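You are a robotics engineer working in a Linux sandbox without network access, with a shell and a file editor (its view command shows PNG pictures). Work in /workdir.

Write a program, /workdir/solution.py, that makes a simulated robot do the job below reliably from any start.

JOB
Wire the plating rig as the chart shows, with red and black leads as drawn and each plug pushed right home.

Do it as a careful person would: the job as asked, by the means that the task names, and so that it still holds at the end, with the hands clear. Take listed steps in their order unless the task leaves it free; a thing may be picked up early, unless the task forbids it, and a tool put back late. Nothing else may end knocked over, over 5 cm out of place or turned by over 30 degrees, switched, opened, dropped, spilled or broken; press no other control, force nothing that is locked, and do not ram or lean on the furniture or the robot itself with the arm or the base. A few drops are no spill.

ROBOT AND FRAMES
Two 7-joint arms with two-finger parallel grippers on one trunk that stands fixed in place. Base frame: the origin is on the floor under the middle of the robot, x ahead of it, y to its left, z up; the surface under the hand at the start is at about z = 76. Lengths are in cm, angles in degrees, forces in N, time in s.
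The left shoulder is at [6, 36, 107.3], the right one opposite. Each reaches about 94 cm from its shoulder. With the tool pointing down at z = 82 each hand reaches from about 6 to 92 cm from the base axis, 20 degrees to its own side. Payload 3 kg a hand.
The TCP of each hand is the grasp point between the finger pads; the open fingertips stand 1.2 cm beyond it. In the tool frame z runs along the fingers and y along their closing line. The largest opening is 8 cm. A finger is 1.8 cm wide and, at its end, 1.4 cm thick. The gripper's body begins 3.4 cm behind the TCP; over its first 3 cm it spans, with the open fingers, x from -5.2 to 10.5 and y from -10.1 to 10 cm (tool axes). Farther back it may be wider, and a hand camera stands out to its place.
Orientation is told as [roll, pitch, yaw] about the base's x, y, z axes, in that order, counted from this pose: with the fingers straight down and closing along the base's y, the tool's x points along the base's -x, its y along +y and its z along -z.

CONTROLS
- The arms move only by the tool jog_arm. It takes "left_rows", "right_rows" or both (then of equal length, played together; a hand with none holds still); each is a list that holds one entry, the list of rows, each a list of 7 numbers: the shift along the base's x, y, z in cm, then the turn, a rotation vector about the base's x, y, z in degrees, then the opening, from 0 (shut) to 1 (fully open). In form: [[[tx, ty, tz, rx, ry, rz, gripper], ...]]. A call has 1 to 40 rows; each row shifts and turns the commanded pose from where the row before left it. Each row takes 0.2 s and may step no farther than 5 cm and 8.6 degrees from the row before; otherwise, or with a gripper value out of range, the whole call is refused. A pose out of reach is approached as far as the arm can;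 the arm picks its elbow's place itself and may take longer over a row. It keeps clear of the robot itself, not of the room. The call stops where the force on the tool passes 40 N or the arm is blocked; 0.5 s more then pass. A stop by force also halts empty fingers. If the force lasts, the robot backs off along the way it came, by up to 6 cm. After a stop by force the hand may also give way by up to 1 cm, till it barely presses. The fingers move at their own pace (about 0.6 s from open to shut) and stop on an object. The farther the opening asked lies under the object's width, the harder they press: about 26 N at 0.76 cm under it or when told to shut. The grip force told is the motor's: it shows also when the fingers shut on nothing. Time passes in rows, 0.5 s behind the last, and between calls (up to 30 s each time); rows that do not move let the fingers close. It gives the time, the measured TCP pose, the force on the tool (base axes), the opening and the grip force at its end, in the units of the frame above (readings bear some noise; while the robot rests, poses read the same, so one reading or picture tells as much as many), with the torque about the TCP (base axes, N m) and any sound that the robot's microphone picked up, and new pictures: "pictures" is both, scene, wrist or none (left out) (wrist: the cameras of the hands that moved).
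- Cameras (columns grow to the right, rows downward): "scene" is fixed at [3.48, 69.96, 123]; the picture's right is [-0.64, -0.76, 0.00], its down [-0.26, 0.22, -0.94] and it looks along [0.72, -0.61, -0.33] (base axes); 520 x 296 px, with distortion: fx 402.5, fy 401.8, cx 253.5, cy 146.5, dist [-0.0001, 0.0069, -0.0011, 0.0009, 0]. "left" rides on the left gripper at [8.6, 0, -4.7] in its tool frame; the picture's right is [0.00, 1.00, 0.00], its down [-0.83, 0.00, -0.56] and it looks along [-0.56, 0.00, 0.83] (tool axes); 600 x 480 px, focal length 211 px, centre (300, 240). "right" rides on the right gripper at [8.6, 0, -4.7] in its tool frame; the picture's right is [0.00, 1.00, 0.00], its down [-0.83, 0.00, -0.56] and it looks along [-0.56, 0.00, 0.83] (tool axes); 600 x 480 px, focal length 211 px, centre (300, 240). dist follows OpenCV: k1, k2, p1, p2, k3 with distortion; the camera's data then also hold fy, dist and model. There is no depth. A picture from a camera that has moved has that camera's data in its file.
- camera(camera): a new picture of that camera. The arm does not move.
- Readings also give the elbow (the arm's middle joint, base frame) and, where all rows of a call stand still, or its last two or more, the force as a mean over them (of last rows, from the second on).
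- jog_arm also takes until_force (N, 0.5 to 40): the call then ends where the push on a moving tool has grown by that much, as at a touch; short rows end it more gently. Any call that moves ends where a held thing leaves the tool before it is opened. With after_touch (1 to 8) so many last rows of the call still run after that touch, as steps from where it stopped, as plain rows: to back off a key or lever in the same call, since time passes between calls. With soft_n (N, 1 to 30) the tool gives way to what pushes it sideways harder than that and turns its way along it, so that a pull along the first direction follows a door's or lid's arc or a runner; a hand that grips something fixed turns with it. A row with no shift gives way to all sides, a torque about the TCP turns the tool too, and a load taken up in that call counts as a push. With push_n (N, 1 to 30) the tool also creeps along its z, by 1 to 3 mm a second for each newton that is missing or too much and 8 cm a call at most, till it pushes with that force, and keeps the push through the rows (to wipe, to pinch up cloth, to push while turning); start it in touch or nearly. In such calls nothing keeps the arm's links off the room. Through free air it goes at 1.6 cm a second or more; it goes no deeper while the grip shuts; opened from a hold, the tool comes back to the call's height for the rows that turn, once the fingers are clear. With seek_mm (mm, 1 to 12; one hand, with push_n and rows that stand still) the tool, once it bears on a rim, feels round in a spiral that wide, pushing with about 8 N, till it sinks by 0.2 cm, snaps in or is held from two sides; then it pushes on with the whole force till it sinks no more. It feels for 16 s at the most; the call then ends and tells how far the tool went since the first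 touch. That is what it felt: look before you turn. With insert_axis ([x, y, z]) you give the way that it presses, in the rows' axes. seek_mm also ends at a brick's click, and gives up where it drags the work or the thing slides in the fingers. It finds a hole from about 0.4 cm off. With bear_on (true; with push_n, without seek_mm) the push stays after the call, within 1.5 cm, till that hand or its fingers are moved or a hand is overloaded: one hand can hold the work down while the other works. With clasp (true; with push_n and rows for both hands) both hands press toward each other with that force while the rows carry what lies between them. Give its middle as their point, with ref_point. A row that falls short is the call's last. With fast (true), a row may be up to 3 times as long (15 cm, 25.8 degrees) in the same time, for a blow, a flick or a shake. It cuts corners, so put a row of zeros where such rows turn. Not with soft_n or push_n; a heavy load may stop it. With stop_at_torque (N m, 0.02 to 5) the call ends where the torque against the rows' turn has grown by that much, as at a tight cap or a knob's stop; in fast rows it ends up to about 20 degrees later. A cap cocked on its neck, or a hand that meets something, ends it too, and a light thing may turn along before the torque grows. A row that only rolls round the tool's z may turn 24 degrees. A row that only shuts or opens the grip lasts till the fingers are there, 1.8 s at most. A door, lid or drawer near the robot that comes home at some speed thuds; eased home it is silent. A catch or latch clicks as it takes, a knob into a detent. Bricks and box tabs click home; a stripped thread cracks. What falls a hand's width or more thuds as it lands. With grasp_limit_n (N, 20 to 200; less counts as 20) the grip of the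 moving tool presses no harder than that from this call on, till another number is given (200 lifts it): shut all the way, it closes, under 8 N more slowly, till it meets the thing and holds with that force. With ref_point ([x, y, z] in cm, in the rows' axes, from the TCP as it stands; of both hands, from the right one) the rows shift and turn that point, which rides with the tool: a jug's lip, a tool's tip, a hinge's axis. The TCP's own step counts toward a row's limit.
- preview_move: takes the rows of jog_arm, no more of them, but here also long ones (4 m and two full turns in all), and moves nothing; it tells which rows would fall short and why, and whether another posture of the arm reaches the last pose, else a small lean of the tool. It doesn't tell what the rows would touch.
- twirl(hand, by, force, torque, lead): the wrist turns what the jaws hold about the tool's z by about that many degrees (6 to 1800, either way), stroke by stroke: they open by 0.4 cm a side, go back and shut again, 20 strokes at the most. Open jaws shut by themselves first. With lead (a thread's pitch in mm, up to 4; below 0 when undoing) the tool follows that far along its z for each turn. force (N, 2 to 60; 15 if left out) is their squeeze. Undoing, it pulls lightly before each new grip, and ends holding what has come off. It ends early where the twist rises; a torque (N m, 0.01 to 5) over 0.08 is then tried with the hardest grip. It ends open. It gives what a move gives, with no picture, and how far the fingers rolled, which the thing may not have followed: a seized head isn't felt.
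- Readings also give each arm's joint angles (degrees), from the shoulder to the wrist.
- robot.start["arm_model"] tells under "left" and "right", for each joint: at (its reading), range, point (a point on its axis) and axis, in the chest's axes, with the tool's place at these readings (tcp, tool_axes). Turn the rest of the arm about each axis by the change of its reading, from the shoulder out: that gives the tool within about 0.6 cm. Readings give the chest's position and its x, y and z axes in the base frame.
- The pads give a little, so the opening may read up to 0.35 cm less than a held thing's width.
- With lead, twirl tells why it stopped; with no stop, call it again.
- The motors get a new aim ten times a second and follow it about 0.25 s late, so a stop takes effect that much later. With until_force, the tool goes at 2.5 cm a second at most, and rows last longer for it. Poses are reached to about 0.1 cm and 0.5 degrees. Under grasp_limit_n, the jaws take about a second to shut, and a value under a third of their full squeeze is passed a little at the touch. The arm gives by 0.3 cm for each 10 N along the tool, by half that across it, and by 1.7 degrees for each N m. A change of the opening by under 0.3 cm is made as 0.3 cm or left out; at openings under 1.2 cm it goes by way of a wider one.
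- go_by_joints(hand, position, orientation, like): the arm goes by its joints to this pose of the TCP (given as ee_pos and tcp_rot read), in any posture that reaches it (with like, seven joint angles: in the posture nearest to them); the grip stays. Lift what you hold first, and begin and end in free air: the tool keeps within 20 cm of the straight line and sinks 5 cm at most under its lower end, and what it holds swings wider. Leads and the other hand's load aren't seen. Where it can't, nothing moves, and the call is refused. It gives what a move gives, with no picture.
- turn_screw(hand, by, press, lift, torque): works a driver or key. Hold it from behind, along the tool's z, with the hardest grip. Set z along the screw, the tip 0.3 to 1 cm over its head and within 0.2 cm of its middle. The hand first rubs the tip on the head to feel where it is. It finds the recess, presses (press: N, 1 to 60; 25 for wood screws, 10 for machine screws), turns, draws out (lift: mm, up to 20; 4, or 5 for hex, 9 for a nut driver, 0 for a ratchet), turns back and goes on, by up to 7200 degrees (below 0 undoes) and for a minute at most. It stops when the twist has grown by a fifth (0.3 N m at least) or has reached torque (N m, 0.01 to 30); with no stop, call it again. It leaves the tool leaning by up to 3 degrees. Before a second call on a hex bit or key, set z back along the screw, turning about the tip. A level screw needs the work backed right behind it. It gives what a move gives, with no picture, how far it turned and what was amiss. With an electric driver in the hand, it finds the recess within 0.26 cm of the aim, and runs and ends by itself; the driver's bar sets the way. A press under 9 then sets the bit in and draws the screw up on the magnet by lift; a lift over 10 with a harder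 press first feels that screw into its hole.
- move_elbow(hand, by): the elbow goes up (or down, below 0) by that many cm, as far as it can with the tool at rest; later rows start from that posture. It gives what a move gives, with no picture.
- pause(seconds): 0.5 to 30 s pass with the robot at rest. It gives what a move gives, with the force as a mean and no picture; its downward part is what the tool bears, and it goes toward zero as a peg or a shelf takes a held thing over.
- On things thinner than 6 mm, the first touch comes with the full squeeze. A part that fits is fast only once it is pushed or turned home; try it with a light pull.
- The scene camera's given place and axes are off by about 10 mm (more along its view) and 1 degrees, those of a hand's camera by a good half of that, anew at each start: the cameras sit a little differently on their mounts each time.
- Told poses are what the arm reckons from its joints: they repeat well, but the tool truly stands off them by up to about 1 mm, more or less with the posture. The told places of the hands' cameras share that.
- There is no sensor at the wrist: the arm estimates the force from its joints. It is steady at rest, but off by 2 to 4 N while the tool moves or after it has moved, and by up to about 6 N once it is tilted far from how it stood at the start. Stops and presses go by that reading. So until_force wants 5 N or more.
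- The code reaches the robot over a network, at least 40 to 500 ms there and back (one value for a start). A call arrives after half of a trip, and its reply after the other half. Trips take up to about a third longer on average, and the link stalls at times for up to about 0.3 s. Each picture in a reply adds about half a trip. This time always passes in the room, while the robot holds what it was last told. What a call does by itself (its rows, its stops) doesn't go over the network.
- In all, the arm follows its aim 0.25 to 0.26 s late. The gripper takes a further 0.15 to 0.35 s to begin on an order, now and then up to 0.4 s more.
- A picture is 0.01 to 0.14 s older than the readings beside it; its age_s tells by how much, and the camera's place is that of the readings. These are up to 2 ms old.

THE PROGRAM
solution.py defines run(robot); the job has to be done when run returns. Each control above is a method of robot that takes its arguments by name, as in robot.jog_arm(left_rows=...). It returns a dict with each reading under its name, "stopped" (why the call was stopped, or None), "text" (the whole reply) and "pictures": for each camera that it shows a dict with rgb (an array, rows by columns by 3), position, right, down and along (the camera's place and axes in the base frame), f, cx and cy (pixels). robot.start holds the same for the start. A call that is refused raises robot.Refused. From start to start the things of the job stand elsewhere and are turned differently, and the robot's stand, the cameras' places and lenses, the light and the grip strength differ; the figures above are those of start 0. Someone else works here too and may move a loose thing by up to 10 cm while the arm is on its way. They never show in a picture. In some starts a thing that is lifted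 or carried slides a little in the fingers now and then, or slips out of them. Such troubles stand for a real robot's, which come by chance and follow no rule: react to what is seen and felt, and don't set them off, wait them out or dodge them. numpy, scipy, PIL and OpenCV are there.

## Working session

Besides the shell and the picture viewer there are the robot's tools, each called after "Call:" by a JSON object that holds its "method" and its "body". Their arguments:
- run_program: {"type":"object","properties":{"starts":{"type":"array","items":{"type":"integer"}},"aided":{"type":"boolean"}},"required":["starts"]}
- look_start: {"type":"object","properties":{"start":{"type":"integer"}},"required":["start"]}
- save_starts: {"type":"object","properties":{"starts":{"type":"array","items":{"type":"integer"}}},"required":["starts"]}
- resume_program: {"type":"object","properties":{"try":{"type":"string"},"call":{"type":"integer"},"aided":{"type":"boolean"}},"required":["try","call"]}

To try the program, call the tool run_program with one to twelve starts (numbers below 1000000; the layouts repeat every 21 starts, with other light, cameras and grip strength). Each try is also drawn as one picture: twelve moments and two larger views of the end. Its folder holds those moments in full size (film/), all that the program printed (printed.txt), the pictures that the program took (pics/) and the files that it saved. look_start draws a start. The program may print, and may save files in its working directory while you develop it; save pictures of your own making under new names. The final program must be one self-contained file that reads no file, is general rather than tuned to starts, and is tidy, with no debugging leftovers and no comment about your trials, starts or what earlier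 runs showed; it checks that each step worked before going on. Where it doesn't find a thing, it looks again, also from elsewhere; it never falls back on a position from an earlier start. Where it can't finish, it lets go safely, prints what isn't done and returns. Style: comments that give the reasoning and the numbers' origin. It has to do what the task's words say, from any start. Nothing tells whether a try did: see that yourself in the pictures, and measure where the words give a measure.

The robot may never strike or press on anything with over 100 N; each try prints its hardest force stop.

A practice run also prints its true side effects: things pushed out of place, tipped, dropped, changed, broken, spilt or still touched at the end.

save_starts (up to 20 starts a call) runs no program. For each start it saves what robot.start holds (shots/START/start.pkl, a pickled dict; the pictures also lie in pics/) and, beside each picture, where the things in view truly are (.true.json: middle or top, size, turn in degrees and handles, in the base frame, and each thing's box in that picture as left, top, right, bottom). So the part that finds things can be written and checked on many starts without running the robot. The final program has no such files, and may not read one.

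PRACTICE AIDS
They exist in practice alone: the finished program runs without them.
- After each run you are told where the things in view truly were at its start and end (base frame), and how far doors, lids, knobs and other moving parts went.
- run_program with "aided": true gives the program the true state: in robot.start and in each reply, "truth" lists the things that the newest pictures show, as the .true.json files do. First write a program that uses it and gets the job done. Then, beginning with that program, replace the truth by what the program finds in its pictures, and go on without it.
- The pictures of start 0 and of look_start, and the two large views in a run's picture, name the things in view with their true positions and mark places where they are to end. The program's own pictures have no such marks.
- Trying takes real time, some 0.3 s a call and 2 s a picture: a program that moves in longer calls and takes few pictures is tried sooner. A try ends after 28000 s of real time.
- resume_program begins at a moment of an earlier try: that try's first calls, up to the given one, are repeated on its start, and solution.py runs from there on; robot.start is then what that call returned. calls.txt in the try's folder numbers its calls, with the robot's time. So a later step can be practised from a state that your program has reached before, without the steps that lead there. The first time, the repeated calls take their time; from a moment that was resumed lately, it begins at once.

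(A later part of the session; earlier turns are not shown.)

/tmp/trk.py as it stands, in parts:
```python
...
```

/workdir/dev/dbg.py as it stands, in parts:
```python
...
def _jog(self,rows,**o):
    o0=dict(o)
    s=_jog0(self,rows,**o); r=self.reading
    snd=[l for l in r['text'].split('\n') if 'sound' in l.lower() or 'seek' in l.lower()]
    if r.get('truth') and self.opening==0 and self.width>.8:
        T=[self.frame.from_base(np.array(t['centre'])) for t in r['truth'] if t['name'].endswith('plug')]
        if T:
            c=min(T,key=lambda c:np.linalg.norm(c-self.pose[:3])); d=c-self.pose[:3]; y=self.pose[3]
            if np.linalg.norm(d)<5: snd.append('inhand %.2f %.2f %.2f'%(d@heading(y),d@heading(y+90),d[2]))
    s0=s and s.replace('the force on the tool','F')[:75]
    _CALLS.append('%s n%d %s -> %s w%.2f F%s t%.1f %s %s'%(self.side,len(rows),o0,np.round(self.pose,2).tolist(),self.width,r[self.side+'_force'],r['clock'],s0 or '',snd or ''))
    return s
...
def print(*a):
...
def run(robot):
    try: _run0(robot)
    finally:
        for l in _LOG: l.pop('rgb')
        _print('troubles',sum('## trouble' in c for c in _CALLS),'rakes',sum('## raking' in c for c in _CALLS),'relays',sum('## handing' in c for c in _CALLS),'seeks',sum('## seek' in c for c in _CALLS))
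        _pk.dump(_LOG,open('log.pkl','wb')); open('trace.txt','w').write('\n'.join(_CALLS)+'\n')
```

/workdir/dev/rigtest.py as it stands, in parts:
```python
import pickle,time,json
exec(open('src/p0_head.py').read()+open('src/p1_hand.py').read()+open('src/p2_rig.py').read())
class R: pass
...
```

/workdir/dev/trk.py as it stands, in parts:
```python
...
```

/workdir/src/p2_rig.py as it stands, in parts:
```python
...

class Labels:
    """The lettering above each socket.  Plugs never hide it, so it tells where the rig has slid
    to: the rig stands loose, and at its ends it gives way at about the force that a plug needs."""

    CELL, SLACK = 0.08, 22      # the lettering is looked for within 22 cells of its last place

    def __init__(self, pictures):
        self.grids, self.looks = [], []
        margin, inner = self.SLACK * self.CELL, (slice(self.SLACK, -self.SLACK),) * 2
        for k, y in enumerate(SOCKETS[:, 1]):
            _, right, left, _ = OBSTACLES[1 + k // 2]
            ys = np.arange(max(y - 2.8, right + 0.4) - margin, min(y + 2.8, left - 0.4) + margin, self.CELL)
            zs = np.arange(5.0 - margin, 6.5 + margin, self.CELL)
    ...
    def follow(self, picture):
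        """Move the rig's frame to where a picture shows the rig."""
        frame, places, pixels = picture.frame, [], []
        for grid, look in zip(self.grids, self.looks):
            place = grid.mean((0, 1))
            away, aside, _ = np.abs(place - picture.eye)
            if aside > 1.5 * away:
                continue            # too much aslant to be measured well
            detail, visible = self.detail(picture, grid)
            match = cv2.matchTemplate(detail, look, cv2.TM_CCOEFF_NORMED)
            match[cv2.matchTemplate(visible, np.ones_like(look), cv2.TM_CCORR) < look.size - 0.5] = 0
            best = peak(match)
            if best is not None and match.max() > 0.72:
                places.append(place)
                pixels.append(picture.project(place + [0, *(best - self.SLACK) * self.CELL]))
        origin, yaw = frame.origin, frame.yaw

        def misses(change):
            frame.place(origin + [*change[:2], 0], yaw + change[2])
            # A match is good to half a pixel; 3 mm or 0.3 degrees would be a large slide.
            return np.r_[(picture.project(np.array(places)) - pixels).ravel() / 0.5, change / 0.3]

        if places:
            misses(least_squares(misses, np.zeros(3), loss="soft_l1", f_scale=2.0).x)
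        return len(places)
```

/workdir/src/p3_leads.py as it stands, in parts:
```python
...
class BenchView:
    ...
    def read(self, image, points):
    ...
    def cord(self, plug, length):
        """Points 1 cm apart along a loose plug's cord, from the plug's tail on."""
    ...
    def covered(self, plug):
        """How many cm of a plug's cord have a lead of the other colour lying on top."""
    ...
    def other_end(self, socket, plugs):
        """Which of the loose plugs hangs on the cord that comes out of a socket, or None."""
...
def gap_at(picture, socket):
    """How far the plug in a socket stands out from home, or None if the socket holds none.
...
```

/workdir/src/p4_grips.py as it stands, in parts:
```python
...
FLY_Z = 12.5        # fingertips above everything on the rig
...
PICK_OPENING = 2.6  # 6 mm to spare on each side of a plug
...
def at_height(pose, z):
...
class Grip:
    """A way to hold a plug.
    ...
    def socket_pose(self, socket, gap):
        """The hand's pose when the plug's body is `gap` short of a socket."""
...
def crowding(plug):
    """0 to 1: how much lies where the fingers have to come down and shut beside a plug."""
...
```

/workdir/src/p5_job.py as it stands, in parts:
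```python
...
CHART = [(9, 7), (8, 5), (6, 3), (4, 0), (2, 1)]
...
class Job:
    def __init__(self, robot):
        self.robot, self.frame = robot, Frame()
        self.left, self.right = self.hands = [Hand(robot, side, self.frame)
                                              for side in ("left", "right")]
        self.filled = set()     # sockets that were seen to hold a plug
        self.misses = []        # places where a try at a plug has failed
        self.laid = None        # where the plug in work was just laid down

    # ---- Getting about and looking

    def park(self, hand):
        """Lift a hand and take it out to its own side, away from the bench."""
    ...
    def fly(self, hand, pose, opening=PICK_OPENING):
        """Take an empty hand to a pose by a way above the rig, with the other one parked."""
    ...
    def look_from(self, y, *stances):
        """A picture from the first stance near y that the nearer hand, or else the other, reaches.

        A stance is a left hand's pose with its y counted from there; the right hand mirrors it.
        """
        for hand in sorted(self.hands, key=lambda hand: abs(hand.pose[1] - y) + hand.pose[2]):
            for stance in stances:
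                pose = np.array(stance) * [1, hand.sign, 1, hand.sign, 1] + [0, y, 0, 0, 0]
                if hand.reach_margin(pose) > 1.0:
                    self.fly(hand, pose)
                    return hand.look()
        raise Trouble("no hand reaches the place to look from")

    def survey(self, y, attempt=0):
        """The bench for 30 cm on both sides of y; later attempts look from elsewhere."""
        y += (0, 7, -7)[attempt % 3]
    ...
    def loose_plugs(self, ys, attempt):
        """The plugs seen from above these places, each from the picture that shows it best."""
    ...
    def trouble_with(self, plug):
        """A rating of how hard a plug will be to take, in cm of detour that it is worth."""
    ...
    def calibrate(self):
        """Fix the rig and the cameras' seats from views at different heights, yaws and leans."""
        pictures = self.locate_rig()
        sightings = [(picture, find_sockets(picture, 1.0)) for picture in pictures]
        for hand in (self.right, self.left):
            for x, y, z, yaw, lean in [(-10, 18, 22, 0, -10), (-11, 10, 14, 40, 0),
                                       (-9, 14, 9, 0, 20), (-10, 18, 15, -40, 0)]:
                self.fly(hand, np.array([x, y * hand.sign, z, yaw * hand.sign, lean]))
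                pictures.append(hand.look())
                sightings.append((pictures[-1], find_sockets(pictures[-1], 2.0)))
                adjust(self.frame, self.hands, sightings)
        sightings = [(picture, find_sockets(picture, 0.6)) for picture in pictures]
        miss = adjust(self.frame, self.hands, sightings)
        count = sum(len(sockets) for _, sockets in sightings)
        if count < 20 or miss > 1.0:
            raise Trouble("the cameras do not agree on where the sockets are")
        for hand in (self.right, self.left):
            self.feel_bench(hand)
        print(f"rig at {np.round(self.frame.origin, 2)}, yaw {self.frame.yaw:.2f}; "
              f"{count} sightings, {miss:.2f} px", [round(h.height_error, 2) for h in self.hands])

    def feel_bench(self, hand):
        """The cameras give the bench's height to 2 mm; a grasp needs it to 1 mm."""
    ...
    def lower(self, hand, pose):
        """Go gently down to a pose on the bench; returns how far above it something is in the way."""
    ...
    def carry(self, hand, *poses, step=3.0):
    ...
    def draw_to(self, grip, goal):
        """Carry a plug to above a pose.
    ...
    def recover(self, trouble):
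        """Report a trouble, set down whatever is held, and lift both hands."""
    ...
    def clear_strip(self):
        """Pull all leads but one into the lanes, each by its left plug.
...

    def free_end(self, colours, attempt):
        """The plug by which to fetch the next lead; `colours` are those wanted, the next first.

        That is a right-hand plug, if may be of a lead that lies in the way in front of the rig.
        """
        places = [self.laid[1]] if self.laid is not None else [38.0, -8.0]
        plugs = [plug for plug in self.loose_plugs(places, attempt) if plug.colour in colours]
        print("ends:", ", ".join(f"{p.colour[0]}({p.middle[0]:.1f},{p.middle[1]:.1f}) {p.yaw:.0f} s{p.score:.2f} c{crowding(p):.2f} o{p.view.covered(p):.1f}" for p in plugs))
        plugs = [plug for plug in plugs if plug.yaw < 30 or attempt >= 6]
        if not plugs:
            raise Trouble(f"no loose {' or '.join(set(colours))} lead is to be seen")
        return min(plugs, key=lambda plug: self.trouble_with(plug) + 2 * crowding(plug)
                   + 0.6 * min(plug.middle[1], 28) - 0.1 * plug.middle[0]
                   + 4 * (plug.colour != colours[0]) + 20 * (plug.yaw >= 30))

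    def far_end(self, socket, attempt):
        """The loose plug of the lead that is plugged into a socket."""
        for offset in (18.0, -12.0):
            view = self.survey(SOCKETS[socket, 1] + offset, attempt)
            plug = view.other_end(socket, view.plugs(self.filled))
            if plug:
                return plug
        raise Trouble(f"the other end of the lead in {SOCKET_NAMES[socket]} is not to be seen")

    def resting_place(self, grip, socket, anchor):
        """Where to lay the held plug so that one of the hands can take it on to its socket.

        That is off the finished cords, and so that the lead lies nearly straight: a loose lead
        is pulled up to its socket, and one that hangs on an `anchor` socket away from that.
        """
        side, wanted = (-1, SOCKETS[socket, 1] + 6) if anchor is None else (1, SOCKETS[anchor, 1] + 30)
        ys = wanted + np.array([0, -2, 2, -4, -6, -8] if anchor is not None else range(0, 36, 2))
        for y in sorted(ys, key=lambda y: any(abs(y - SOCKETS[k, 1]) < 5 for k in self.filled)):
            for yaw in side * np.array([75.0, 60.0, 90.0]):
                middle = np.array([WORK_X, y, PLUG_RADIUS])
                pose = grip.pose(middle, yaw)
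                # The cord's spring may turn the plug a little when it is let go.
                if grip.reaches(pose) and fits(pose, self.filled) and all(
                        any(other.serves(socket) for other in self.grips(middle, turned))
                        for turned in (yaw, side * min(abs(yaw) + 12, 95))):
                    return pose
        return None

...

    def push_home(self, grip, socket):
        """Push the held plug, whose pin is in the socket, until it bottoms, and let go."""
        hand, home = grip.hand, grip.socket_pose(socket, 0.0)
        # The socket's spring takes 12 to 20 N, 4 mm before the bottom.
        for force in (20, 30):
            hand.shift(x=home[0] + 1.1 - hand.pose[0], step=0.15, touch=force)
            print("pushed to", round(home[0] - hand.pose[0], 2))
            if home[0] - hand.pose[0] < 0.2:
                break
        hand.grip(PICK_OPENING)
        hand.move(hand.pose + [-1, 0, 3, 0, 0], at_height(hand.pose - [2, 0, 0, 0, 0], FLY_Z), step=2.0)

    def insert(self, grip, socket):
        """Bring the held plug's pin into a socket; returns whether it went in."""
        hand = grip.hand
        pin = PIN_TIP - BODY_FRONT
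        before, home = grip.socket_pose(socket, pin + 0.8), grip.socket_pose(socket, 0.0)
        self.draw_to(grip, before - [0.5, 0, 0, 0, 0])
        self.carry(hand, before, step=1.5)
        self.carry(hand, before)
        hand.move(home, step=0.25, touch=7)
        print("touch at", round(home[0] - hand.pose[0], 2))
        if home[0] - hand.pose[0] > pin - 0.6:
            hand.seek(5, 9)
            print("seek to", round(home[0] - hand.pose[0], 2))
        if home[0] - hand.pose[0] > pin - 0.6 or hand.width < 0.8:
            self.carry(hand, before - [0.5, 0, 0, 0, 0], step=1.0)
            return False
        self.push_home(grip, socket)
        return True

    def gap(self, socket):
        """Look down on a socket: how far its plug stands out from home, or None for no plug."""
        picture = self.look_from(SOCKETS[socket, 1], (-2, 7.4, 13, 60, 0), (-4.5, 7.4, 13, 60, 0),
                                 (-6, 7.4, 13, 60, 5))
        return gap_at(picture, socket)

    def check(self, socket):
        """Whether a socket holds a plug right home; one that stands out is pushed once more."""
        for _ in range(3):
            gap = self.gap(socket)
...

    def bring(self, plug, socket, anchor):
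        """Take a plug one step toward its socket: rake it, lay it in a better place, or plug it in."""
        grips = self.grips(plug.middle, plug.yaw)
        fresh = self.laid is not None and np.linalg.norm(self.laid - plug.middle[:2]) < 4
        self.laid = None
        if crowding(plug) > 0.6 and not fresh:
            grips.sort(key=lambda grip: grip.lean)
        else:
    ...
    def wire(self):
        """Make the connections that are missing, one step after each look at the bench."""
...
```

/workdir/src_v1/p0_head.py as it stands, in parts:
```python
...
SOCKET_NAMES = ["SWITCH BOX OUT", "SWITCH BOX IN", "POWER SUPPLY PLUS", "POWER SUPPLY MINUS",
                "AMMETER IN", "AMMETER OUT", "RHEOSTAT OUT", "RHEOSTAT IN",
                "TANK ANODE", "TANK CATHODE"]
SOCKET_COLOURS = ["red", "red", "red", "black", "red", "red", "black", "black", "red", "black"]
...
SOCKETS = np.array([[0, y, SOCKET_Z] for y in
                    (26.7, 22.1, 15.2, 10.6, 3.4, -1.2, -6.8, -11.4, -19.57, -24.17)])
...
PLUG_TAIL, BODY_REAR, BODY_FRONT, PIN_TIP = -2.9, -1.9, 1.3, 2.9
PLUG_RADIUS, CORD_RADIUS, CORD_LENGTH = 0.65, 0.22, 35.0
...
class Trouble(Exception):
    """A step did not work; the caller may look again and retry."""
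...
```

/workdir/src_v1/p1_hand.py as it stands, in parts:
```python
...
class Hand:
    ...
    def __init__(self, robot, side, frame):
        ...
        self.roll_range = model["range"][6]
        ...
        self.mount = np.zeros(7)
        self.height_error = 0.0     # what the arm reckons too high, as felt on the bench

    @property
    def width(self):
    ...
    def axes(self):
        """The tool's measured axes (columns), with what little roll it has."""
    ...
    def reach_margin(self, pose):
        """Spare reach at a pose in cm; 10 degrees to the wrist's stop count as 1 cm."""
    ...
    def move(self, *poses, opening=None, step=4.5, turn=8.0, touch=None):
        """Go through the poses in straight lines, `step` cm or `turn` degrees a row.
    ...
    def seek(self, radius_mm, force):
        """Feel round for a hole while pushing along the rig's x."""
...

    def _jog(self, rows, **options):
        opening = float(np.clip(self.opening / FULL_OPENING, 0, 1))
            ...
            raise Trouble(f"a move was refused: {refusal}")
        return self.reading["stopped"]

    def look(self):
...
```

```bash
cd /workdir; cat dev/e7.py; cat runs/015_start2/printed.txt | cut -c1-200 | head -60; cat runs/014_start2/printed.txt | cut -c1-200 | head -60; grep -n -B3 -A3 'touch at' runs/012_start3/trace.txt | cut -c1-210 | head -40
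```

```text
def run(robot):
    job=resumed(robot,'012_start2',2); hand=job.left; hand.opening=0
    r=robot.camera(camera='left')
    def prof(dy,dz):
        out=[]; x0=hand.pose[0]
        for i in range(14):
            hand._jog([[0.07 if i else .3,dy*(i==0),dz*(i==0),0,0,0]]+[[0]*6]*2); r=hand.reading
            out.append('%.2f:%.0f,%.0f,%.0f%s'%(hand.pose[0],*r['left_force'],r.get('heard') or ''))
            if r.get('heard'): break
        _print(dy,dz,' '.join(out))
    def out():
        o=[]
        for i in range(14):
            hand._jog([[-0.2,0,0,0,0,0]]+[[0]*6]*2); r=hand.reading; o.append('%.2f:%.0f%s'%(hand.pose[0],r['left_force'][0],r.get('heard') or ''))
            if hand.pose[0]<-3.0: break
        _print('  out',' '.join(o))
        hand.move(p0-[.3,0,0,0,0]); hand.move(p0-[.3,0,0,0,0]); hand.move(p0)
    p0=hand.pose
    for dy,dz in ((0,.15),(0.1,.15),(0,-.1),(0,0)):
        prof(dy,dz); out()
0 0.15 -2.81:-12,4,1 -2.81:-12,4,1 -2.80:-16,4,2 -2.80:-16,5,2 -2.77:-18,3,2 -2.71:-20,5,2 -2.31:-11,2,2snap
  out -2.31:-6 -2.31:3 -2.44:5 -2.57:5 -3.07:-1
0.1 0.15 -2.84:-7,2,-2 -2.78:-7,3,-2 -2.78:-8,3,-2 -2.73:-11,5,1 -2.72:-12,5,-1 -2.43:-6,2,0 -2.39:-6,2,-2 -2.35:-7,3,-0 -2.30:-8,3,1 -2.30:-10,3,1 -2.29:-14,4,2 -2.29:-14,4,2 -2.28:-19,5,3 -2.28:-19,
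  out -2.28:-14 -2.28:-7 -2.29:-3 -2.29:4 -2.47:6 -2.67:6 -3.04:1
0 -0.1 -2.77:-11,2,2 -2.72:-12,2,3 -2.72:-12,2,3 -2.70:-13,2,3 -2.66:-14,2,4 -2.34:-10,1,4 -2.32:-10,0,3 -2.28:-12,1,4 -2.28:-15,2,4 -2.28:-15,2,4 -2.27:-18,2,6 -2.27:-20,3,5 -2.27:-23,3,7 -2.26:-23,3
  out -2.26:-21 -2.26:-11 -2.27:-6 -2.28:1 -2.36:6 -2.57:6 -2.95:2 -3.15:3
0 0 -2.78:-9,4,6 -2.77:-9,4,6 -2.75:-12,5,6 -2.74:-13,5,6 -2.71:-14,4,6 -2.70:-15,4,6 -2.63:-18,6,7 -2.53:-13,5,5 -2.37:-12,5,6 -2.29:-13,5,7 -2.28:-12,4,7 -2.26:-15,5,8 -2.25:-18,7,8 -2.24:-20,6,9
  out -2.24:-13 -2.24:-8 -2.25:1 -2.26:8 -2.27:12 -2.45:13 -2.98:3 -3.16:1
troubles 0 rakes 0 relays 0 seeks 0
[-2.82 10.6   4.57  0.27 21.5 ] [-1.1, 2.5, 0.0] [-0.29, -0.15, 0.07] [-1.56, -1.06] None []
[-2.81 10.6   4.58  0.27 21.3 ] [-12.8, 4.1, 2.6] [-0.3, -0.19, 0.1] [-1.56, -1.06] None []
[-2.81 10.59  4.58  0.37 21.2 ] [-17.2, 4.8, 3.6] [-0.28, -0.17, 0.15] [-1.56, -1.06] None []
[-2.79 10.59  4.58  0.27 21.1 ] [-18.9, 4.4, 3.8] [-0.29, -0.17, 0.14] [-1.56, -1.06] None []
[-2.71 10.6   4.58  0.37 21.1 ] [-23.6, 4.3, 6.3] [-0.28, -0.23, 0.2] [-1.46, -1.06] None []
[-2.46 10.6   4.57  0.37 21.1 ] [-18.7, 4.6, 6.0] [-0.31, -0.09, 0.23] [-1.26, -1.06] None []
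[-2.32 10.61  4.57  0.37 21.1 ] [-16.3, 5.0, 4.0] [-0.31, -0.01, 0.21] [-1.06, -1.06] snap ['heard: snap']
[-2.31 10.62  4.57  0.27 21.1 ] [-18.6, 4.8, 4.3] [-0.32, -0.03, 0.2] [-1.06, -1.06] None []
[-2.31 10.61  4.58  0.37 21.  ] [-23.3, 5.7, 5.3] [-0.29, -0.01, 0.22] [-1.06, -1.06] None []
[-2.3  10.61  4.58  0.37 20.9 ] [-28.0, 6.6, 6.6] [-0.28, 0.01, 0.25] [-1.06, -1.06] None []
[-2.29 10.61  4.58  0.27 20.8 ] [-30.4, 6.3, 7.0] [-0.29, 0.02, 0.24] [-1.06, -1.06] None []
[-2.28 10.6   4.58  0.37 20.6 ] [-34.5, 7.2, 7.8] [-0.27, 0.05, 0.27] [-1.06, -1.06] None []
[-2.22 10.6   4.54  0.37 20.4 ] [-37.3, 7.5, 8.6] [-0.31, 0.06, 0.28] [-1.06, -0.96] None []
['stopped', 'text', 'clock', 'left_ee_pos', 'left_tcp_rot', 'left_force', 'left_mean force', 'left_moment', 'left_grip_width', 'left_grasp_force', 'left_joint angles', 'left_elbow', 'right_ee_pos', 'r
troubles 0 rakes 0 relays 0 seeks 0
153-right n3 {} -> [-4.85, -19.51, 4.63, -0.06, 21.6] w1.15 F[-1.6, 1.5, 0.2] t240.3  ['inhand 0.90 0.03 -1.01']
154-right n1 {} -> [-4.83, -19.63, 4.56, 0.34, 22.0] w1.15 F[-1.4, 1.6, 0.1] t241.2  ['inhand 0.98 0.04 -1.04']
155-right n10 {'until_force': 7} -> [-3.81, -19.65, 4.59, 0.04, 22.2] w1.15 F[-1.6, -0.1, -0.3] t243.0 stopped in row 6 (right hand): F changed by as much as was asked; the comma ['inhand 0.96 -0.03 -0.97']
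156:## touch at 1.41
157-right n3 {'seek_mm': 5, 'push_n': 9, 'insert_axis': [0.9999994285790295, 0.0010690377048670258, 0.0]} -> [-2.8, -19.56, 4.74, -0.36, 21.7] w1.15 F[-2.6, 0.2, -0.1] t246.3 stopped in row 3 (right hand): it s
158-## seek to 0.4
159-right n10 {'until_force': 20} -> [-2.31, -19.56, 4.74, -0.46, 21.7] w1.15 F[-2.5, -0.3, -1.2] t248.7 stopped in row 9 (right hand): F changed by as much as was asked; the comma ['inhand 0.96 -0.01 -1.02']
--
178-left n3 {} -> [-4.83, -1.21, 4.74, -0.36, 22.0] w1.15 F[-2.9, 0.9, -1.2] t275.1  ['inhand 1.40 -0.06 -1.02']
179-left n1 {} -> [-4.7, -1.09, 4.64, 0.44, 21.7] w1.15 F[0.0, -0.6, 0.1] t275.9  ['inhand 1.37 -0.00 -1.02']
180-left n10 {'until_force': 7} -> [-3.93, -1.19, 4.64, -0.16, 22.0] w1.15 F[-2.1, 3.6, -1.7] t277.7 stopped in row 5 (left hand): F changed by as much as was asked; the comman ['inhand 1.40 0.01 -1.02']
181:## touch at 1.53
182-left n3 {'seek_mm': 5, 'push_n': 9, 'insert_axis': [0.9999994285790295, 0.0010690377048670258, 0.0]} -> [-3.23, -1.19, 4.68, 0.04, 21.5] w1.15 F[-1.9, -0.3, -1.0] t280.7 stopped in row 3 (left hand): it san
183-## seek to 0.83
184-left n13 {'until_force': 20} -> [-2.68, -1.17, 4.67, 0.04, 21.3] w1.15 F[3.6, -2.3, -0.8] t282.9 stopped in row 7 (left hand): F changed by as much as was asked; the comman ['inhand 1.35 -0.01 -1.05']
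--
224-right n3 {} -> [-4.81, -24.2, 4.69, 0.34, 21.9] w1.21 F[-1.0, -0.4, 0.9] t344.8  ['inhand 1.16 0.01 -0.97']
225-right n1 {} -> [-4.79, -24.2, 4.64, 0.34, 21.9] w1.21 F[-1.4, 0.5, 0.4] t345.6  ['inhand 1.14 0.01 -1.02']
226-right n10 {'until_force': 7} -> [-4.03, -24.2, 4.6, 0.04, 22.0] w1.21 F[-1.1, 1.8, -0.7] t347.2 stopped in row 5 (right hand): F changed by as much as was asked; the comma ['inhand 1.18 0.02 -0.98']
227:## touch at 1.63
228-right n3 {'seek_mm': 5, 'push_n': 9, 'insert_axis': [0.9999994285790295, 0.0010690377048670258, 0.0]} -> [-3.0, -24.2, 4.73, 0.04, 21.8] w1.21 F[-4.1, 0.9, 0.0] t350.8 stopped in row 3 (right hand): it sank
229-## seek to 0.6
230-right n12 {'until_force': 20} -> [-2.49, -24.19, 4.66, 0.14, 21.7] w1.18 F[-2.8, 0.9, -0.4] t353.3 stopped in row 10 (right hand): F changed by as much as was asked; the comm ['inhand 1.14 0.01 -0.94']
--
248-right n3 {} -> [-4.8, -11.42, 4.61, -0.46, 22.3] w1.18 F[-0.9, 0.0, 0.9] t376.8  ['inhand 1.16 0.05 -0.99']
249-right n1 {} -> [-4.8, -11.43, 4.56, 0.14, 21.8] w1.18 F[-1.6, 0.7, 0.6] t377.7  ['inhand 1.16 0.05 -0.94']
250-right n10 {'until_force': 7} -> [-3.98, -11.43, 4.56, 0.14, 21.9] w1.18 F[-3.2, 0.1, -0.5] t379.3 stopped in row 5 (right hand): F changed by as much as was asked; the comma ['inhand 1.14 0.05 -0.94']
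251:## touch at 1.58
252-right n3 {'seek_mm': 5, 'push_n': 9, 'insert_axis': [0.9999994285790295, 0.0010690377048670258, 0.0]} -> [-3.01, -11.41, 4.67, 0.14, 21.6] w1.18 F[-2.5, 1.3, 0.0] t382.6 stopped in row 3 (right hand): it sa
253-## seek to 0.61
254-right n12 {'until_force': 20} -> [-2.45, -11.37, 4.67, 0.04, 21.5] w1.18 F[-3.4, 1.0, -0.7] t385.1 stopped in row 9 (right hand): F changed by as much as was asked; the comma ['inhand 1.11 -0.01 -0.95']
--
292-left n3 {} -> [-4.87, -6.79, 4.7, 0.04, 22.0] w1.18 F[-2.0, 1.7, 2.8] t441.8  ['inhand 1.34 0.01 -0.98']
293-left n1 {} -> [-4.68, -6.78, 4.55, 0.44, 21.7] w1.18 F[-1.8, -1.6, 1.3] t442.6  ['inhand 1.25 -0.01 -0.93']
294-left n10 {'until_force': 7} -> [-3.56, -6.75, 4.67, 0.04, 22.4] w1.18 F[1.6, 1.0, 0.3] t444.7 stopped in row 8 (left hand): F changed by as much as was asked; the comman ['inhand 1.33 -0.03 -0.95']
295:## touch at 1.16
296-left n3 {'seek_mm': 5, 'push_n': 9, 'insert_axis': [0.9999994285790295, 0.0010690377048670258, 0.0]} -> [-2.99, -6.9, 4.64, 1.24, 21.0] w1.18 F[-3.9, 1.3, 2.0] t454.5 stopped in row 3 (left hand): it sank a
297-## seek to 0.59
298-left n12 {'until_force': 20} -> [-2.77, -6.89, 4.69, 1.24, 20.7] w1.18 F[0.2, 1.6, 0.0] t456.4 stopped in row 6 (left hand): F changed by as much as was asked; the comman ['inhand 1.24 -0.02 -0.97']
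--
```

```bash
cd /workdir; python3 - <<'E'
s=open('src/p1_hand.py').read()
s=s.replace('''        self.height_error = 0.0     # what the arm reckons too high, as felt on the bench
''','''        self.height_error = 0.0     # what the arm reckons too high, as felt on the bench
        self.snapped = False        # whether a plug was heard to snap home
''')
s=s.replace('''    def _jog(self, rows, **options):''','''    def thrust(self, x):
        """Aim briskly at a place farther along the rig's x, then ease off; returns the force.

        The arm is a spring of about 33 N/cm, so the aim limits both the force and how far the
        rig can be shoved.  Aiming 1 mm up keeps the leaning hand from bearing down on the pin.
        """
        if self._jog([[*(self.frame.axes @ [x - self.pose[0], 0, 0.1]), 0, 0, 0], [0.0] * 6]):
            return np.inf
        force = -np.dot(self.reading[self.side + "_force"], self.frame.axes[:, 0])
        self._jog([[*(self.frame.axes @ [min(self.pose[0] - x + 0.1, 0), 0, -0.1]), 0, 0, 0]])
        return force

    def _jog(self, rows, **options):''')
s=s.replace('''        return self.reading["stopped"]
''','''        self.snapped |= "snap" in str(self.reading.get("heard"))
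        return self.reading["stopped"]
''')
open('src/p1_hand.py','w').write(s)

s=open('src/p2_rig.py').read()
s=s.replace("        return len(places)\n","").replace("        return len(places)","")
s=s.replace("\n\n\n\nclass Labels","\n\n\nclass Labels")
open('src/p2_rig.py','w').write(s)

s=open('src/p5_job.py').read()
s=s.replace('''        self.laid = None        # where the plug in work was just laid down

''','''        self.laid = None        # where the plug in work was just laid down
        self.labels = None      # set once the cameras are calibrated

''',1)
s=s.replace('''                    self.fly(hand, pose)
                    return hand.look()
''','''                    self.fly(hand, pose)
                    picture = hand.look()
                    if self.filled:
                        self.labels.follow(picture)
                    return picture
''')
s=s.replace('''        for hand in (self.right, self.left):
            self.feel_bench(hand)
''','''        self.labels = Labels(pictures[2:])
        for hand in (self.right, self.left):
            self.feel_bench(hand)
''')
a=s.index('    def free_end('); b=s.index('    def resting_place(')
s=s[:a]+'''    def free_end(self, colours, attempt):
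        """The plug by which to fetch the next lead; `colours` are those wanted, the next first.

        That is a right-hand plug, if may be of a lead that lies in the way in front of the rig.
        Of the leads in the lanes, the one that was laid last reaches farthest right and is on top.
        """
        def left_hand(plug):
            return plug.yaw > 30 and plug.view.cord(plug, 20)[-1, 1] < plug.middle[1] + 4

        places = [self.laid[1]] if self.laid is not None else [38.0, -8.0]
        plugs = [plug for plug in self.loose_plugs(places, attempt) if plug.colour in colours]
        print("ends:", ", ".join(f"{p.colour[0]}({p.middle[0]:.1f},{p.middle[1]:.1f}) {p.yaw:.0f} s{p.score:.2f} c{crowding(p):.2f} o{p.view.covered(p):.1f}" for p in plugs))
        plugs = [plug for plug in plugs if attempt >= 3 or not left_hand(plug)]
        if not plugs:
            raise Trouble(f"no loose {' or '.join(set(colours))} lead is to be seen")
        return min(plugs, key=lambda plug: self.trouble_with(plug) + 2 * crowding(plug)
                   + 0.3 * (plug.middle[1] + min(plug.middle[1], 28)) - 0.1 * plug.middle[0]
                   + 4 * (plug.colour != colours[0]) + 20 * left_hand(plug))

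    def far_end(self, socket, attempt):
        """The loose plug of the lead that is plugged into a socket."""
        colour = SOCKET_COLOURS[socket]
        last = all(self.filled & set(pair) for pair in CHART if SOCKET_COLOURS[pair[0]] == colour)
        for offset in (18.0, -12.0):
            view = self.survey(SOCKETS[socket, 1] + offset, attempt)
            plugs = [plug for plug in view.plugs(self.filled) if plug.colour == colour
                     and np.linalg.norm(plug.middle - SOCKETS[socket]) < CORD_LENGTH + 8]
            plug = view.other_end(socket, plugs)
            # With no other lead of its colour left, the cord need not be followed all the way.
            if plug or (last and plugs and plugs[0].score > 1.0):
                return plug or plugs[0]
        raise Trouble(f"the other end of the lead in {SOCKET_NAMES[socket]} is not to be seen")

'''+s[b:]
a=s.index('    def push_home('); b=s.index('    def bring(')
s=s[:a]+'''    def push_home(self, grip, socket):
        """Push the held plug, whose pin is in the socket, until it snaps home, and let go.

        The socket's spring gives way at 20 to 24 N, 5 mm before the bottom.
        """
        hand, home = grip.hand, grip.socket_pose(socket, 0.0)
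        for beyond in (0.4, 0.65, 0.9, 1.15):
            if hand.snapped:
                break
            force = hand.thrust(home[0] + beyond)
            print("pushed to", round(home[0] - hand.pose[0], 2), round(force), hand.snapped)
            if force > 31:
                break
        hand.grip(PICK_OPENING)
        hand.move(hand.pose + [-1, 0, 3, 0, 0], at_height(hand.pose - [2, 0, 0, 0, 0], FLY_Z), step=2.0)

    def insert(self, grip, socket):
        """Bring the held plug's pin into a socket; returns whether it went in."""
        hand = grip.hand
        pin = PIN_TIP - BODY_FRONT
        before, home = grip.socket_pose(socket, pin + 0.8), grip.socket_pose(socket, 0.0)
        self.draw_to(grip, before - [0.5, 0, 0, 0, 0])
        self.carry(hand, before, step=1.5)
        self.carry(hand, before)
        hand.snapped = False
        hand.move(home, step=0.25, touch=7)
        print("touch at", round(home[0] - hand.pose[0], 2))
        if home[0] - hand.pose[0] > pin - 0.6:
            hand.seek(5, 9)
            print("seek to", round(home[0] - hand.pose[0], 2))
        if home[0] - hand.pose[0] > pin - 0.6 or hand.width < 0.8:
            self.carry(hand, before - [0.5, 0, 0, 0, 0], step=1.0)
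            return False
        self.filled.add(socket)
        self.push_home(grip, socket)
        return True

    def gap(self, socket):
        """Look down on a socket: how far its plug stands out from home, or None for no plug."""
        for side in (0.0, -2.5):
            picture = self.look_from(SOCKETS[socket, 1] + side, (-2, 7.4, 13, 60, 0),
                                     (-4.5, 7.4, 13, 60, 0), (-6, 7.4, 13, 60, 5))
            gap = gap_at(picture, socket)
            print("gap", socket, gap and round(gap, 2))
            if gap is not None:
                return gap
        return None

    def check(self, socket):
        """Whether a socket holds a plug right home; one that stands out is pushed once more."""
        for pushes in range(3):
            gap = self.gap(socket)
            if gap is None:
                self.filled.discard(socket)
                return False
            # Seated plugs measure 0 within 1.2 mm.
            if gap < 0.17 or pushes == 2:
                return gap < 0.17
            grip = max((Grip(hand) for hand in self.hands),
                       key=lambda grip: grip.hand.reach_margin(grip.socket_pose(socket, 0)))
            pose = grip.socket_pose(socket, gap)
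            print("pushing again", socket)
            self.fly(grip.hand, at_height(pose, FLY_Z))
            if self.lower(grip.hand, pose) > 0.3 or grip.hand.grip(0.0) < 0.8:
                grip.hand.grip(PICK_OPENING)
                raise Trouble(f"the plug in {SOCKET_NAMES[socket]} could not be taken again")
            grip.hand.snapped = False
            self.push_home(grip, socket)

'''+s[b:]
a=s.index('def run(robot)')
s=s[:a].rstrip()+'''

    def inspect(self):
        """Look at every plug again; returns the sockets that hold none right home."""
        good = set()
        for socket in sorted(self.filled):
            try:
                if self.check(socket):
                    good.add(socket)
            except Trouble as trouble:
                self.recover(trouble)
        return sorted(set(range(len(SOCKETS))) - good)


def run(robot):
    job, wanting = Job(robot), range(len(SOCKETS))
    try:
        job.calibrate()
        job.clear_strip()
        for _ in range(3):
            job.wire()
            wanting = job.inspect()
            if not wanting:
                break
    except Trouble as trouble:
        job.recover(trouble)
    for hand in job.hands:
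        try:
            job.park(hand)
        except Trouble as trouble:
            job.recover(trouble)
    if wanting:
        print("not done: no plug is right home in", ", ".join(SOCKET_NAMES[k] for k in wanting))
    else:
        print("done: all five leads are plugged in as the chart shows")
'''
open('src/p5_job.py','w').write(s)

s=open('dev/dbg.py').read()
s=s.replace("snd=[l for l in r['text'].split('\\n') if 'sound' in l.lower() or 'seek' in l.lower()]","snd=[r['heard']] if r.get('heard') else []")
s=s.replace("'seeks',sum('## seek' in c for c in _CALLS))","'snaps',sum(\"['snap\" in c for c in _CALLS),'thuds',sum('thud' in c for c in _CALLS),'repush',sum('## pushing again' in c for c in _CALLS))")
open('dev/dbg.py','w').write(s)
E
grep -n "Labels(P" dev/trk.py; dev/mk.sh dev/dbg.py; echo ok
```

```text
6:    L=Labels(P[:8]); tr=open('/workdir/runs/%s/trace.txt'%run).read().split('\n'); out=[]
ok
```

Call:
{"method": "run_program", "body": {"starts": [0,1,4,5,6,7], "aided": true}}

```text
start 0: the program ran to its end; ended at 1850 s after 891 calls; force stops 7, the hardest at 45 N; side effects: pl red0 a on the floor; pl red0 b on the floor; picture: runs/016_start0/film.png
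truly, at the start (base frame, cm): red lead middle [62.9, -3.1, 76.3]; red plug middle [63.1, 17.1, 76.6], turned 179.0 degrees; red plug middle [62.8, -23.3, 76.6], turned 0.0 degrees; black lead middle [67.1, 8.1, 76.3]; black plug middle [68.5, 28.3, 76.6], turned 168.0 degrees; black plug middle [65.8, -12.1, 76.6], turned 4.0 degrees; red lead middle [67.9, -2.6, 76.3]; red plug middle [68.8, 17.5, 76.6], turned 177.0 degrees; red plug middle [67.3, -22.8, 76.6], turned -2.0 degrees; black lead middle [72.6, 6.7, 76.3]; black plug middle [72.9, 26.9, 76.6], turned -2.0 degrees; black plug middle [72.3, -13.4, 76.6], turned 178.0 degrees; red lead middle [71.9, -0.9, 76.6]; red plug middle [76.6, 18.7, 76.6], turned 165.0 degrees; red plug middle [70.5, -20.9, 76.6], turned 3.0 degrees
truly, at the end (base frame, cm): red lead middle [56.9, 68.8, 0.4]; red plug middle [37.1, 67.7, 0.7], turned 110.0 degrees; black lead middle [71.3, 5.1, 77.5]; black plug middle [79.6, 18.8, 77.0], turned 65.0 degrees; black plug middle [79.5, -7.5, 79.8], turned 94.0 degrees; red lead middle [70.9, 13.5, 78.5]; red plug middle [80.1, 26.0, 79.8], turned -90.0 degrees; red plug middle [79.7, 2.7, 79.8], turned -101.0 degrees; black lead middle [68.7, -18.3, 78.0]; black plug middle [79.5, -12.1, 79.8], turned -91.0 degrees; black plug middle [79.3, -24.9, 79.8], turned -91.0 degrees; red lead middle [69.3, -10.7, 78.3]; red plug middle [79.6, -1.9, 79.8], turned -90.0 degrees; red plug middle [79.3, -20.3, 79.8], turned -91.0 degrees
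truly, parts that move: caliper jaw slides from 0 (shut) to 130 (open) mm: -0 at the start, -0 to -0 on the way, -0 at the end
not done: no plug is right home in SWITCH BOX OUT, SWITCH BOX IN, POWER SUPPLY PLUS, POWER SUPPLY MINUS, AMMETER IN, AMMETER OUT, RHEOSTAT OUT, RHEOSTAT IN, TANK ANODE, TANK CATHODE
troubles 56 rakes 24 relays 22 snaps 7 thuds 1 repush 2

start 1: the program ran to its end; ended at 926 s after 521 calls; force stops 0; side effects: none; picture: runs/016_start1/film.png
truly, at the start (base frame, cm): red lead middle [62.0, -1.3, 76.3]; red plug middle [62.1, 18.9, 76.6], turned 179.0 degrees; red plug middle [61.9, -21.5, 76.6], turned 0.0 degrees; black lead middle [64.1, 16.6, 76.3]; black plug middle [63.0, 36.8, 76.6], turned 180.0 degrees; black plug middle [65.2, -3.6, 76.6], turned 6.0 degrees; red lead middle [67.2, 2.5, 76.3]; red plug middle [67.5, 22.6, 76.6], turned 179.0 degrees; red plug middle [67.2, -17.8, 76.6], turned 0.0 degrees; black lead middle [75.6, 13.3, 76.3]; black plug middle [75.4, 33.5, 76.6], turned 177.0 degrees; black plug middle [75.7, -6.9, 76.6], turned 4.0 degrees; red lead middle [74.2, -0.9, 76.3]; red plug middle [73.7, 19.3, 76.6], turned -179.0 degrees; red plug middle [74.9, -21.0, 76.6], turned 2.0 degrees; caliper jaw middle [86.1, -34.3, 77.0], slid to -0.0 (shut 0.0, open 13.0)
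truly, at the end (base frame, cm): red lead middle [67.2, 21.1, 78.0]; red plug middle [78.0, 25.1, 79.8], turned -86.0 degrees; red plug middle [78.0, 18.2, 79.8], turned 105.0 degrees; black lead middle [67.9, 4.7, 78.2]; black plug middle [78.1, 13.6, 79.8], turned -90.0 degrees; black plug middle [78.3, -3.8, 79.8], turned -89.0 degrees; red lead middle [68.3, -7.7, 78.1]; red plug middle [78.3, 1.8, 79.8], turned -84.0 degrees; red plug middle [78.5, -16.6, 79.8], turned 92.0 degrees; black lead middle [67.8, -15.0, 77.9]; black plug middle [78.4, -8.4, 79.8], turned -88.0 degrees; black plug middle [78.6, -21.2, 79.8], turned 100.0 degrees; red lead middle [68.9, 17.5, 77.9]; red plug middle [77.9, 29.7, 79.8], turned -88.0 degrees; red plug middle [78.2, 6.4, 79.8], turned -93.0 degrees
truly, parts that move: caliper jaw slides from 0 (shut) to 130 (open) mm: -0 at the start, -0 to -0 on the way, -0 at the end
done: all five leads are plugged in as the chart shows
troubles 1 rakes 2 relays 5 snaps 10 thuds 0 repush 4

start 4: the program ran to its end; ended at 726 s after 412 calls; force stops 0; side effects: none; picture: runs/016_start4/film.png
truly, at the start (base frame, cm): red lead middle [61.8, -8.7, 76.3]; red plug middle [61.8, 11.5, 76.6], turned 180.0 degrees; red plug middle [62.0, -28.9, 76.6], turned 1.0 degrees; black lead middle [67.3, -2.2, 76.3]; black plug middle [68.1, 18.0, 76.6], turned 178.0 degrees; black plug middle [66.9, -22.4, 76.6], turned -1.0 degrees; red lead middle [70.0, -19.5, 76.3]; red plug middle [68.5, 0.6, 76.6], turned -178.0 degrees; red plug middle [71.9, -39.6, 76.6], turned 6.0 degrees; black lead middle [73.0, -3.6, 76.3]; black plug middle [73.4, 16.6, 76.6], turned 175.0 degrees; black plug middle [72.6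, -23.8, 76.6], turned 3.0 degrees; red lead middle [75.8, -15.0, 76.3]; red plug middle [76.2, 5.2, 76.6], turned 178.0 degrees; red plug middle [75.5, -35.2, 76.6], turned -1.0 degrees; wiring chart middle [93.9, 19.9, 89.6], turned -92.0 degrees
truly, at the end (base frame, cm): red lead middle [66.9, 11.3, 78.0]; red plug middle [77.8, 15.2, 79.8], turned 74.0 degrees; red plug middle [77.8, 8.3, 79.8], turned 91.0 degrees; black lead middle [67.3, -24.8, 77.9]; black plug middle [77.9, -18.3, 79.8], turned -88.0 degrees; black plug middle [77.9, -31.1, 79.8], turned 98.0 degrees; red lead middle [68.6, 8.0, 78.2]; red plug middle [77.8, -3.5, 79.8], turned -95.0 degrees; black lead middle [67.7, -5.1, 77.9]; black plug middle [77.8, 3.7, 79.8], turned -89.0 degrees; black plug middle [77.9, -13.7, 79.8], turned -91.0 degrees; red lead middle [67.8, -17.5, 77.8]; red plug middle [77.8, -8.1, 79.8], turned -89.0 degrees; red plug middle [77.9, -26.5, 79.8], turned -92.0 degrees
truly, parts that move: caliper jaw slides from 0 (shut) to 130 (open) mm: -0 at the start, -0 to -0 on the way, -0 at the end
done: all five leads are plugged in as the chart shows
troubles 0 rakes 5 relays 3 snaps 10 thuds 0 repush 0

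start 5: the program ran to its end; ended at 677 s after 413 calls; force stops 0; side effects: none; picture: runs/016_start5/film.png
truly, at the start (base frame, cm): red lead middle [64.7, -15.7, 76.3]; red plug middle [64.2, 4.5, 76.6], turned -179.0 degrees; red plug middle [65.3, -35.9, 76.6], turned 2.0 degrees; black lead middle [66.4, 0.1, 76.3]; black plug middle [66.6, 20.3, 76.6], turned 176.0 degrees; black plug middle [66.2, -20.1, 76.6], turned 2.0 degrees; red lead middle [68.2, -7.8, 76.3]; red plug middle [68.4, 12.4, 76.6], turned 179.0 degrees; red plug middle [68.2, -28.0, 76.6], turned 0.0 degrees; black lead middle [73.2, -0.3, 76.3]; black plug middle [74.4, 19.8, 76.6], turned -3.0 degrees; black plug middle [71.9, -20.5, 76.6], turned 176.0 degrees; red lead middle [73.3, -15.0, 76.3]; red plug middle [74.5, 5.2, 76.6], turned 175.0 degrees; red plug middle [72.3, -35.2, 76.6], turned -2.0 degrees; plating rig middle [82.8, -7.0, 81.1], turned -90.0 degrees
truly, at the end (base frame, cm): red lead middle [66.9, 11.4, 77.9]; red plug middle [77.8, 15.2, 79.8], turned -49.0 degrees; red plug middle [77.8, 8.3, 79.8], turned 95.0 degrees; black lead middle [67.2, -24.7, 77.9]; black plug middle [77.8, -18.3, 79.8], turned -89.0 degrees; black plug middle [77.8, -31.1, 79.8], turned -103.0 degrees; red lead middle [68.5, 8.0, 78.2]; red plug middle [77.7, 19.8, 79.8], turned -89.0 degrees; red plug middle [77.8, -3.5, 79.8], turned -92.0 degrees; black lead middle [67.6, -5.1, 77.9]; black plug middle [77.8, 3.7, 79.8], turned -89.0 degrees; black plug middle [77.8, -13.7, 79.8], turned -92.0 degrees; red lead middle [67.8, -17.4, 77.8]; red plug middle [77.8, -8.1, 79.8], turned -88.0 degrees; red plug middle [77.8, -26.5, 79.8], turned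 99.0 degrees
truly, parts that move: caliper jaw slides from 0 (shut) to 130 (open) mm: -0 at the start, -0 to -0 on the way, -0 at the end; right wing nut turns from 0 (shut) to 1440 (open) degrees: -0 at the start, -0 to -0 on the way, -0 at the end; left wing nut turns from 0 (shut) to 1440 (open) degrees: -0 at the start, -0 to -0 on the way, -0 at the end; washer on the stud slides from 0 (shut) to 7 (open) mm: 0 at the start, 0 to 0 on the way, 0 at the end
done: all five leads are plugged in as the chart shows
troubles 1 rakes 3 relays 2 snaps 10 thuds 0 repush 0

start 6: the program crashed; ended at 755 s after 403 calls; force stops 2, the hardest at 40 N; side effects: pl black3 a on the floor; pl black3 b on the floor; pl red2 a is still touched; picture: runs/016_start6/film.png
truly, at the start (base frame, cm): red lead middle [63.1, -7.7, 76.3]; red plug middle [63.1, 12.5, 76.6], turned 180.0 degrees; red plug middle [63.2, -27.9, 76.6], turned 1.0 degrees; black lead middle [64.9, 3.8, 76.3]; black plug middle [64.1, 24.0, 76.6], turned 175.0 degrees; black plug middle [65.7, -16.4, 76.6], turned 11.0 degrees; red lead middle [68.2, -7.0, 76.3]; red plug middle [69.2, 13.2, 76.6], turned 177.0 degrees; red plug middle [67.3, -27.2, 76.6], turned -2.0 degrees; black lead middle [71.6, 3.1, 76.3]; black plug middle [71.0, 23.3, 76.6], turned 2.0 degrees; black plug middle [72.1, -17.1, 76.6], turned -179.0 degrees; red lead middle [73.5, -5.0, 76.3]; red plug middle [74.4, 15.2, 76.6], turned 177.0 degrees; red plug middle [72.7, -25.2, 76.6], turned -2.0 degrees; wiring chart middle [94.0, 24.3, 89.6], turned -91.0 degrees
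truly, at the end (base frame, cm): red lead middle [66.9, 16.4, 78.0]; red plug middle [77.8, 20.2, 79.8], turned -89.0 degrees; red plug middle [77.8, 13.3, 79.8], turned -95.0 degrees; red lead middle [68.7, 13.1, 77.9]; red plug middle [77.8, 24.8, 79.8], turned -89.0 degrees; red plug middle [77.8, 1.5, 79.8], turned 92.0 degrees; black lead middle [67.2, -19.9, 77.9]; black plug middle [77.8, -13.3, 79.8], turned -89.0 degrees; black plug middle [77.8, -26.1, 79.8], turned 93.0 degrees; red lead middle [67.7, -12.6, 77.9]; red plug middle [77.8, -3.2, 79.8], turned -87.0 degrees; red plug middle [77.8, -21.5, 79.8], turned -92.0 degrees; plating rig middle [82.9, -2.0, 81.1], turned -90.0 degrees; left wing nut middle [98.0, -3.0, 81.1], turned to -0.0 degrees (shut 0.0, open 1440.0); washer on the stud middle [98.0, -3.0, 79.8], slid to 0.0 (shut 0.0, open 0.7); stud board middle [98.0, -7.0, 79.4], turned -90.0 degrees
truly, parts that move: caliper jaw slides from 0 (shut) to 130 (open) mm: -0 at the start, -0 to -0 on the way, -0 at the end; left wing nut turns from 0 (shut) to 1440 (open) degrees: -0 at the start, -0 to -0 on the way, -0 at the end; washer on the stud slides from 0 (shut) to 7 (open) mm: 0 at the start, 0 to 0 on the way, 0 at the end
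troubles 16 rakes 2 relays 2 snaps 8 thuds 1 repush 1
Traceback (most recent call last):
  File "solution.py", line 1300, in run
    try: _run0(robot)
         ~~~~~^^^^^^^
  File "solution.py", line 1252, in run
    wanting = job.inspect()
  File "solution.py", line 1238, in inspect
    if self.check(socket):
       ~~~~~~~~~~^^^^^^^^
  File "solution.py", line 1175, in check
    self.push_home(grip, socket)
    ~~~~~~~~~~~~~~^^^^^^^^^^^^^^
  File "solution.py", line 1118, in push_home
    print("pushed to", round(home[0] - hand.pose[0], 2), round(force), hand.snapped)
                                                         ~~~~~^^^^^^^
OverflowError: cannot convert float infinity to integer

start 7: the program ran to its end; ended at 630 s after 380 calls; force stops 0; side effects: none; picture: runs/016_start7/film.png
truly, at the start (base frame, cm): red lead middle [61.8, -7.6, 76.3]; red plug middle [61.9, 12.6, 76.6], turned 179.0 degrees; red plug middle [61.9, -27.8, 76.6], turned 0.0 degrees; black lead middle [65.7, 1.6, 76.3]; black plug middle [66.7, 21.7, 76.6], turned 173.0 degrees; black plug middle [64.7, -18.6, 76.6], turned 1.0 degrees; red lead middle [66.9, -10.1, 76.3]; red plug middle [67.8, 10.1, 76.6], turned 177.0 degrees; red plug middle [66.2, -30.3, 76.6], turned -2.0 degrees; black lead middle [70.3, 9.4, 76.3]; black plug middle [70.0, 29.6, 76.6], turned 177.0 degrees; black plug middle [70.7, -10.8, 76.6], turned 5.0 degrees; red lead middle [74.0, 2.0, 76.3]; red plug middle [74.5, 22.2, 76.6], turned 178.0 degrees; red plug middle [73.7, -18.2, 76.6], turned -1.0 degrees; caliper jaw middle [86.1, -39.3, 77.0], slid to -0.0 (shut 0.0, open 13.0)
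truly, at the end (base frame, cm): red lead middle [66.9, 16.4, 78.0]; red plug middle [77.7, 20.2, 79.8], turned -89.0 degrees; red plug middle [77.8, 13.3, 79.8], turned -93.0 degrees; black lead middle [67.6, -0.2, 77.9]; black plug middle [77.8, 8.7, 79.8], turned -89.0 degrees; black plug middle [77.8, -8.7, 79.8], turned -98.0 degrees; red lead middle [68.6, 13.0, 78.2]; red plug middle [77.7, 24.8, 79.8], turned -87.0 degrees; red plug middle [77.8, 1.5, 79.8], turned 91.0 degrees; black lead middle [67.2, -19.7, 77.9]; black plug middle [77.8, -13.3, 79.8], turned -87.0 degrees; black plug middle [77.8, -26.1, 79.8], turned -91.0 degrees; red lead middle [67.7, -12.5, 77.8]; red plug middle [77.8, -3.1, 79.8], turned -89.0 degrees; red plug middle [77.8, -21.5, 79.8], turned -159.0 degrees
truly, parts that move: caliper jaw slides from 0 (shut) to 130 (open) mm: -0 at the start, -0 to -0 on the way, -0 at the end; right wing nut turns from 0 (shut) to 1440 (open) degrees: -0 at the start, -0 to -0 on the way, -0 at the end; left wing nut turns from 0 (shut) to 1440 (open) degrees: -0 at the start, -0 to -0 on the way, -0 at the end; washer on the stud slides from 0 (shut) to 7 (open) mm: 0 at the start, 0 to 0 on the way, 0 at the end
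done: all five leads are plugged in as the chart shows
troubles 0 rakes 1 relays 3 snaps 10 thuds 0 repush 0
```

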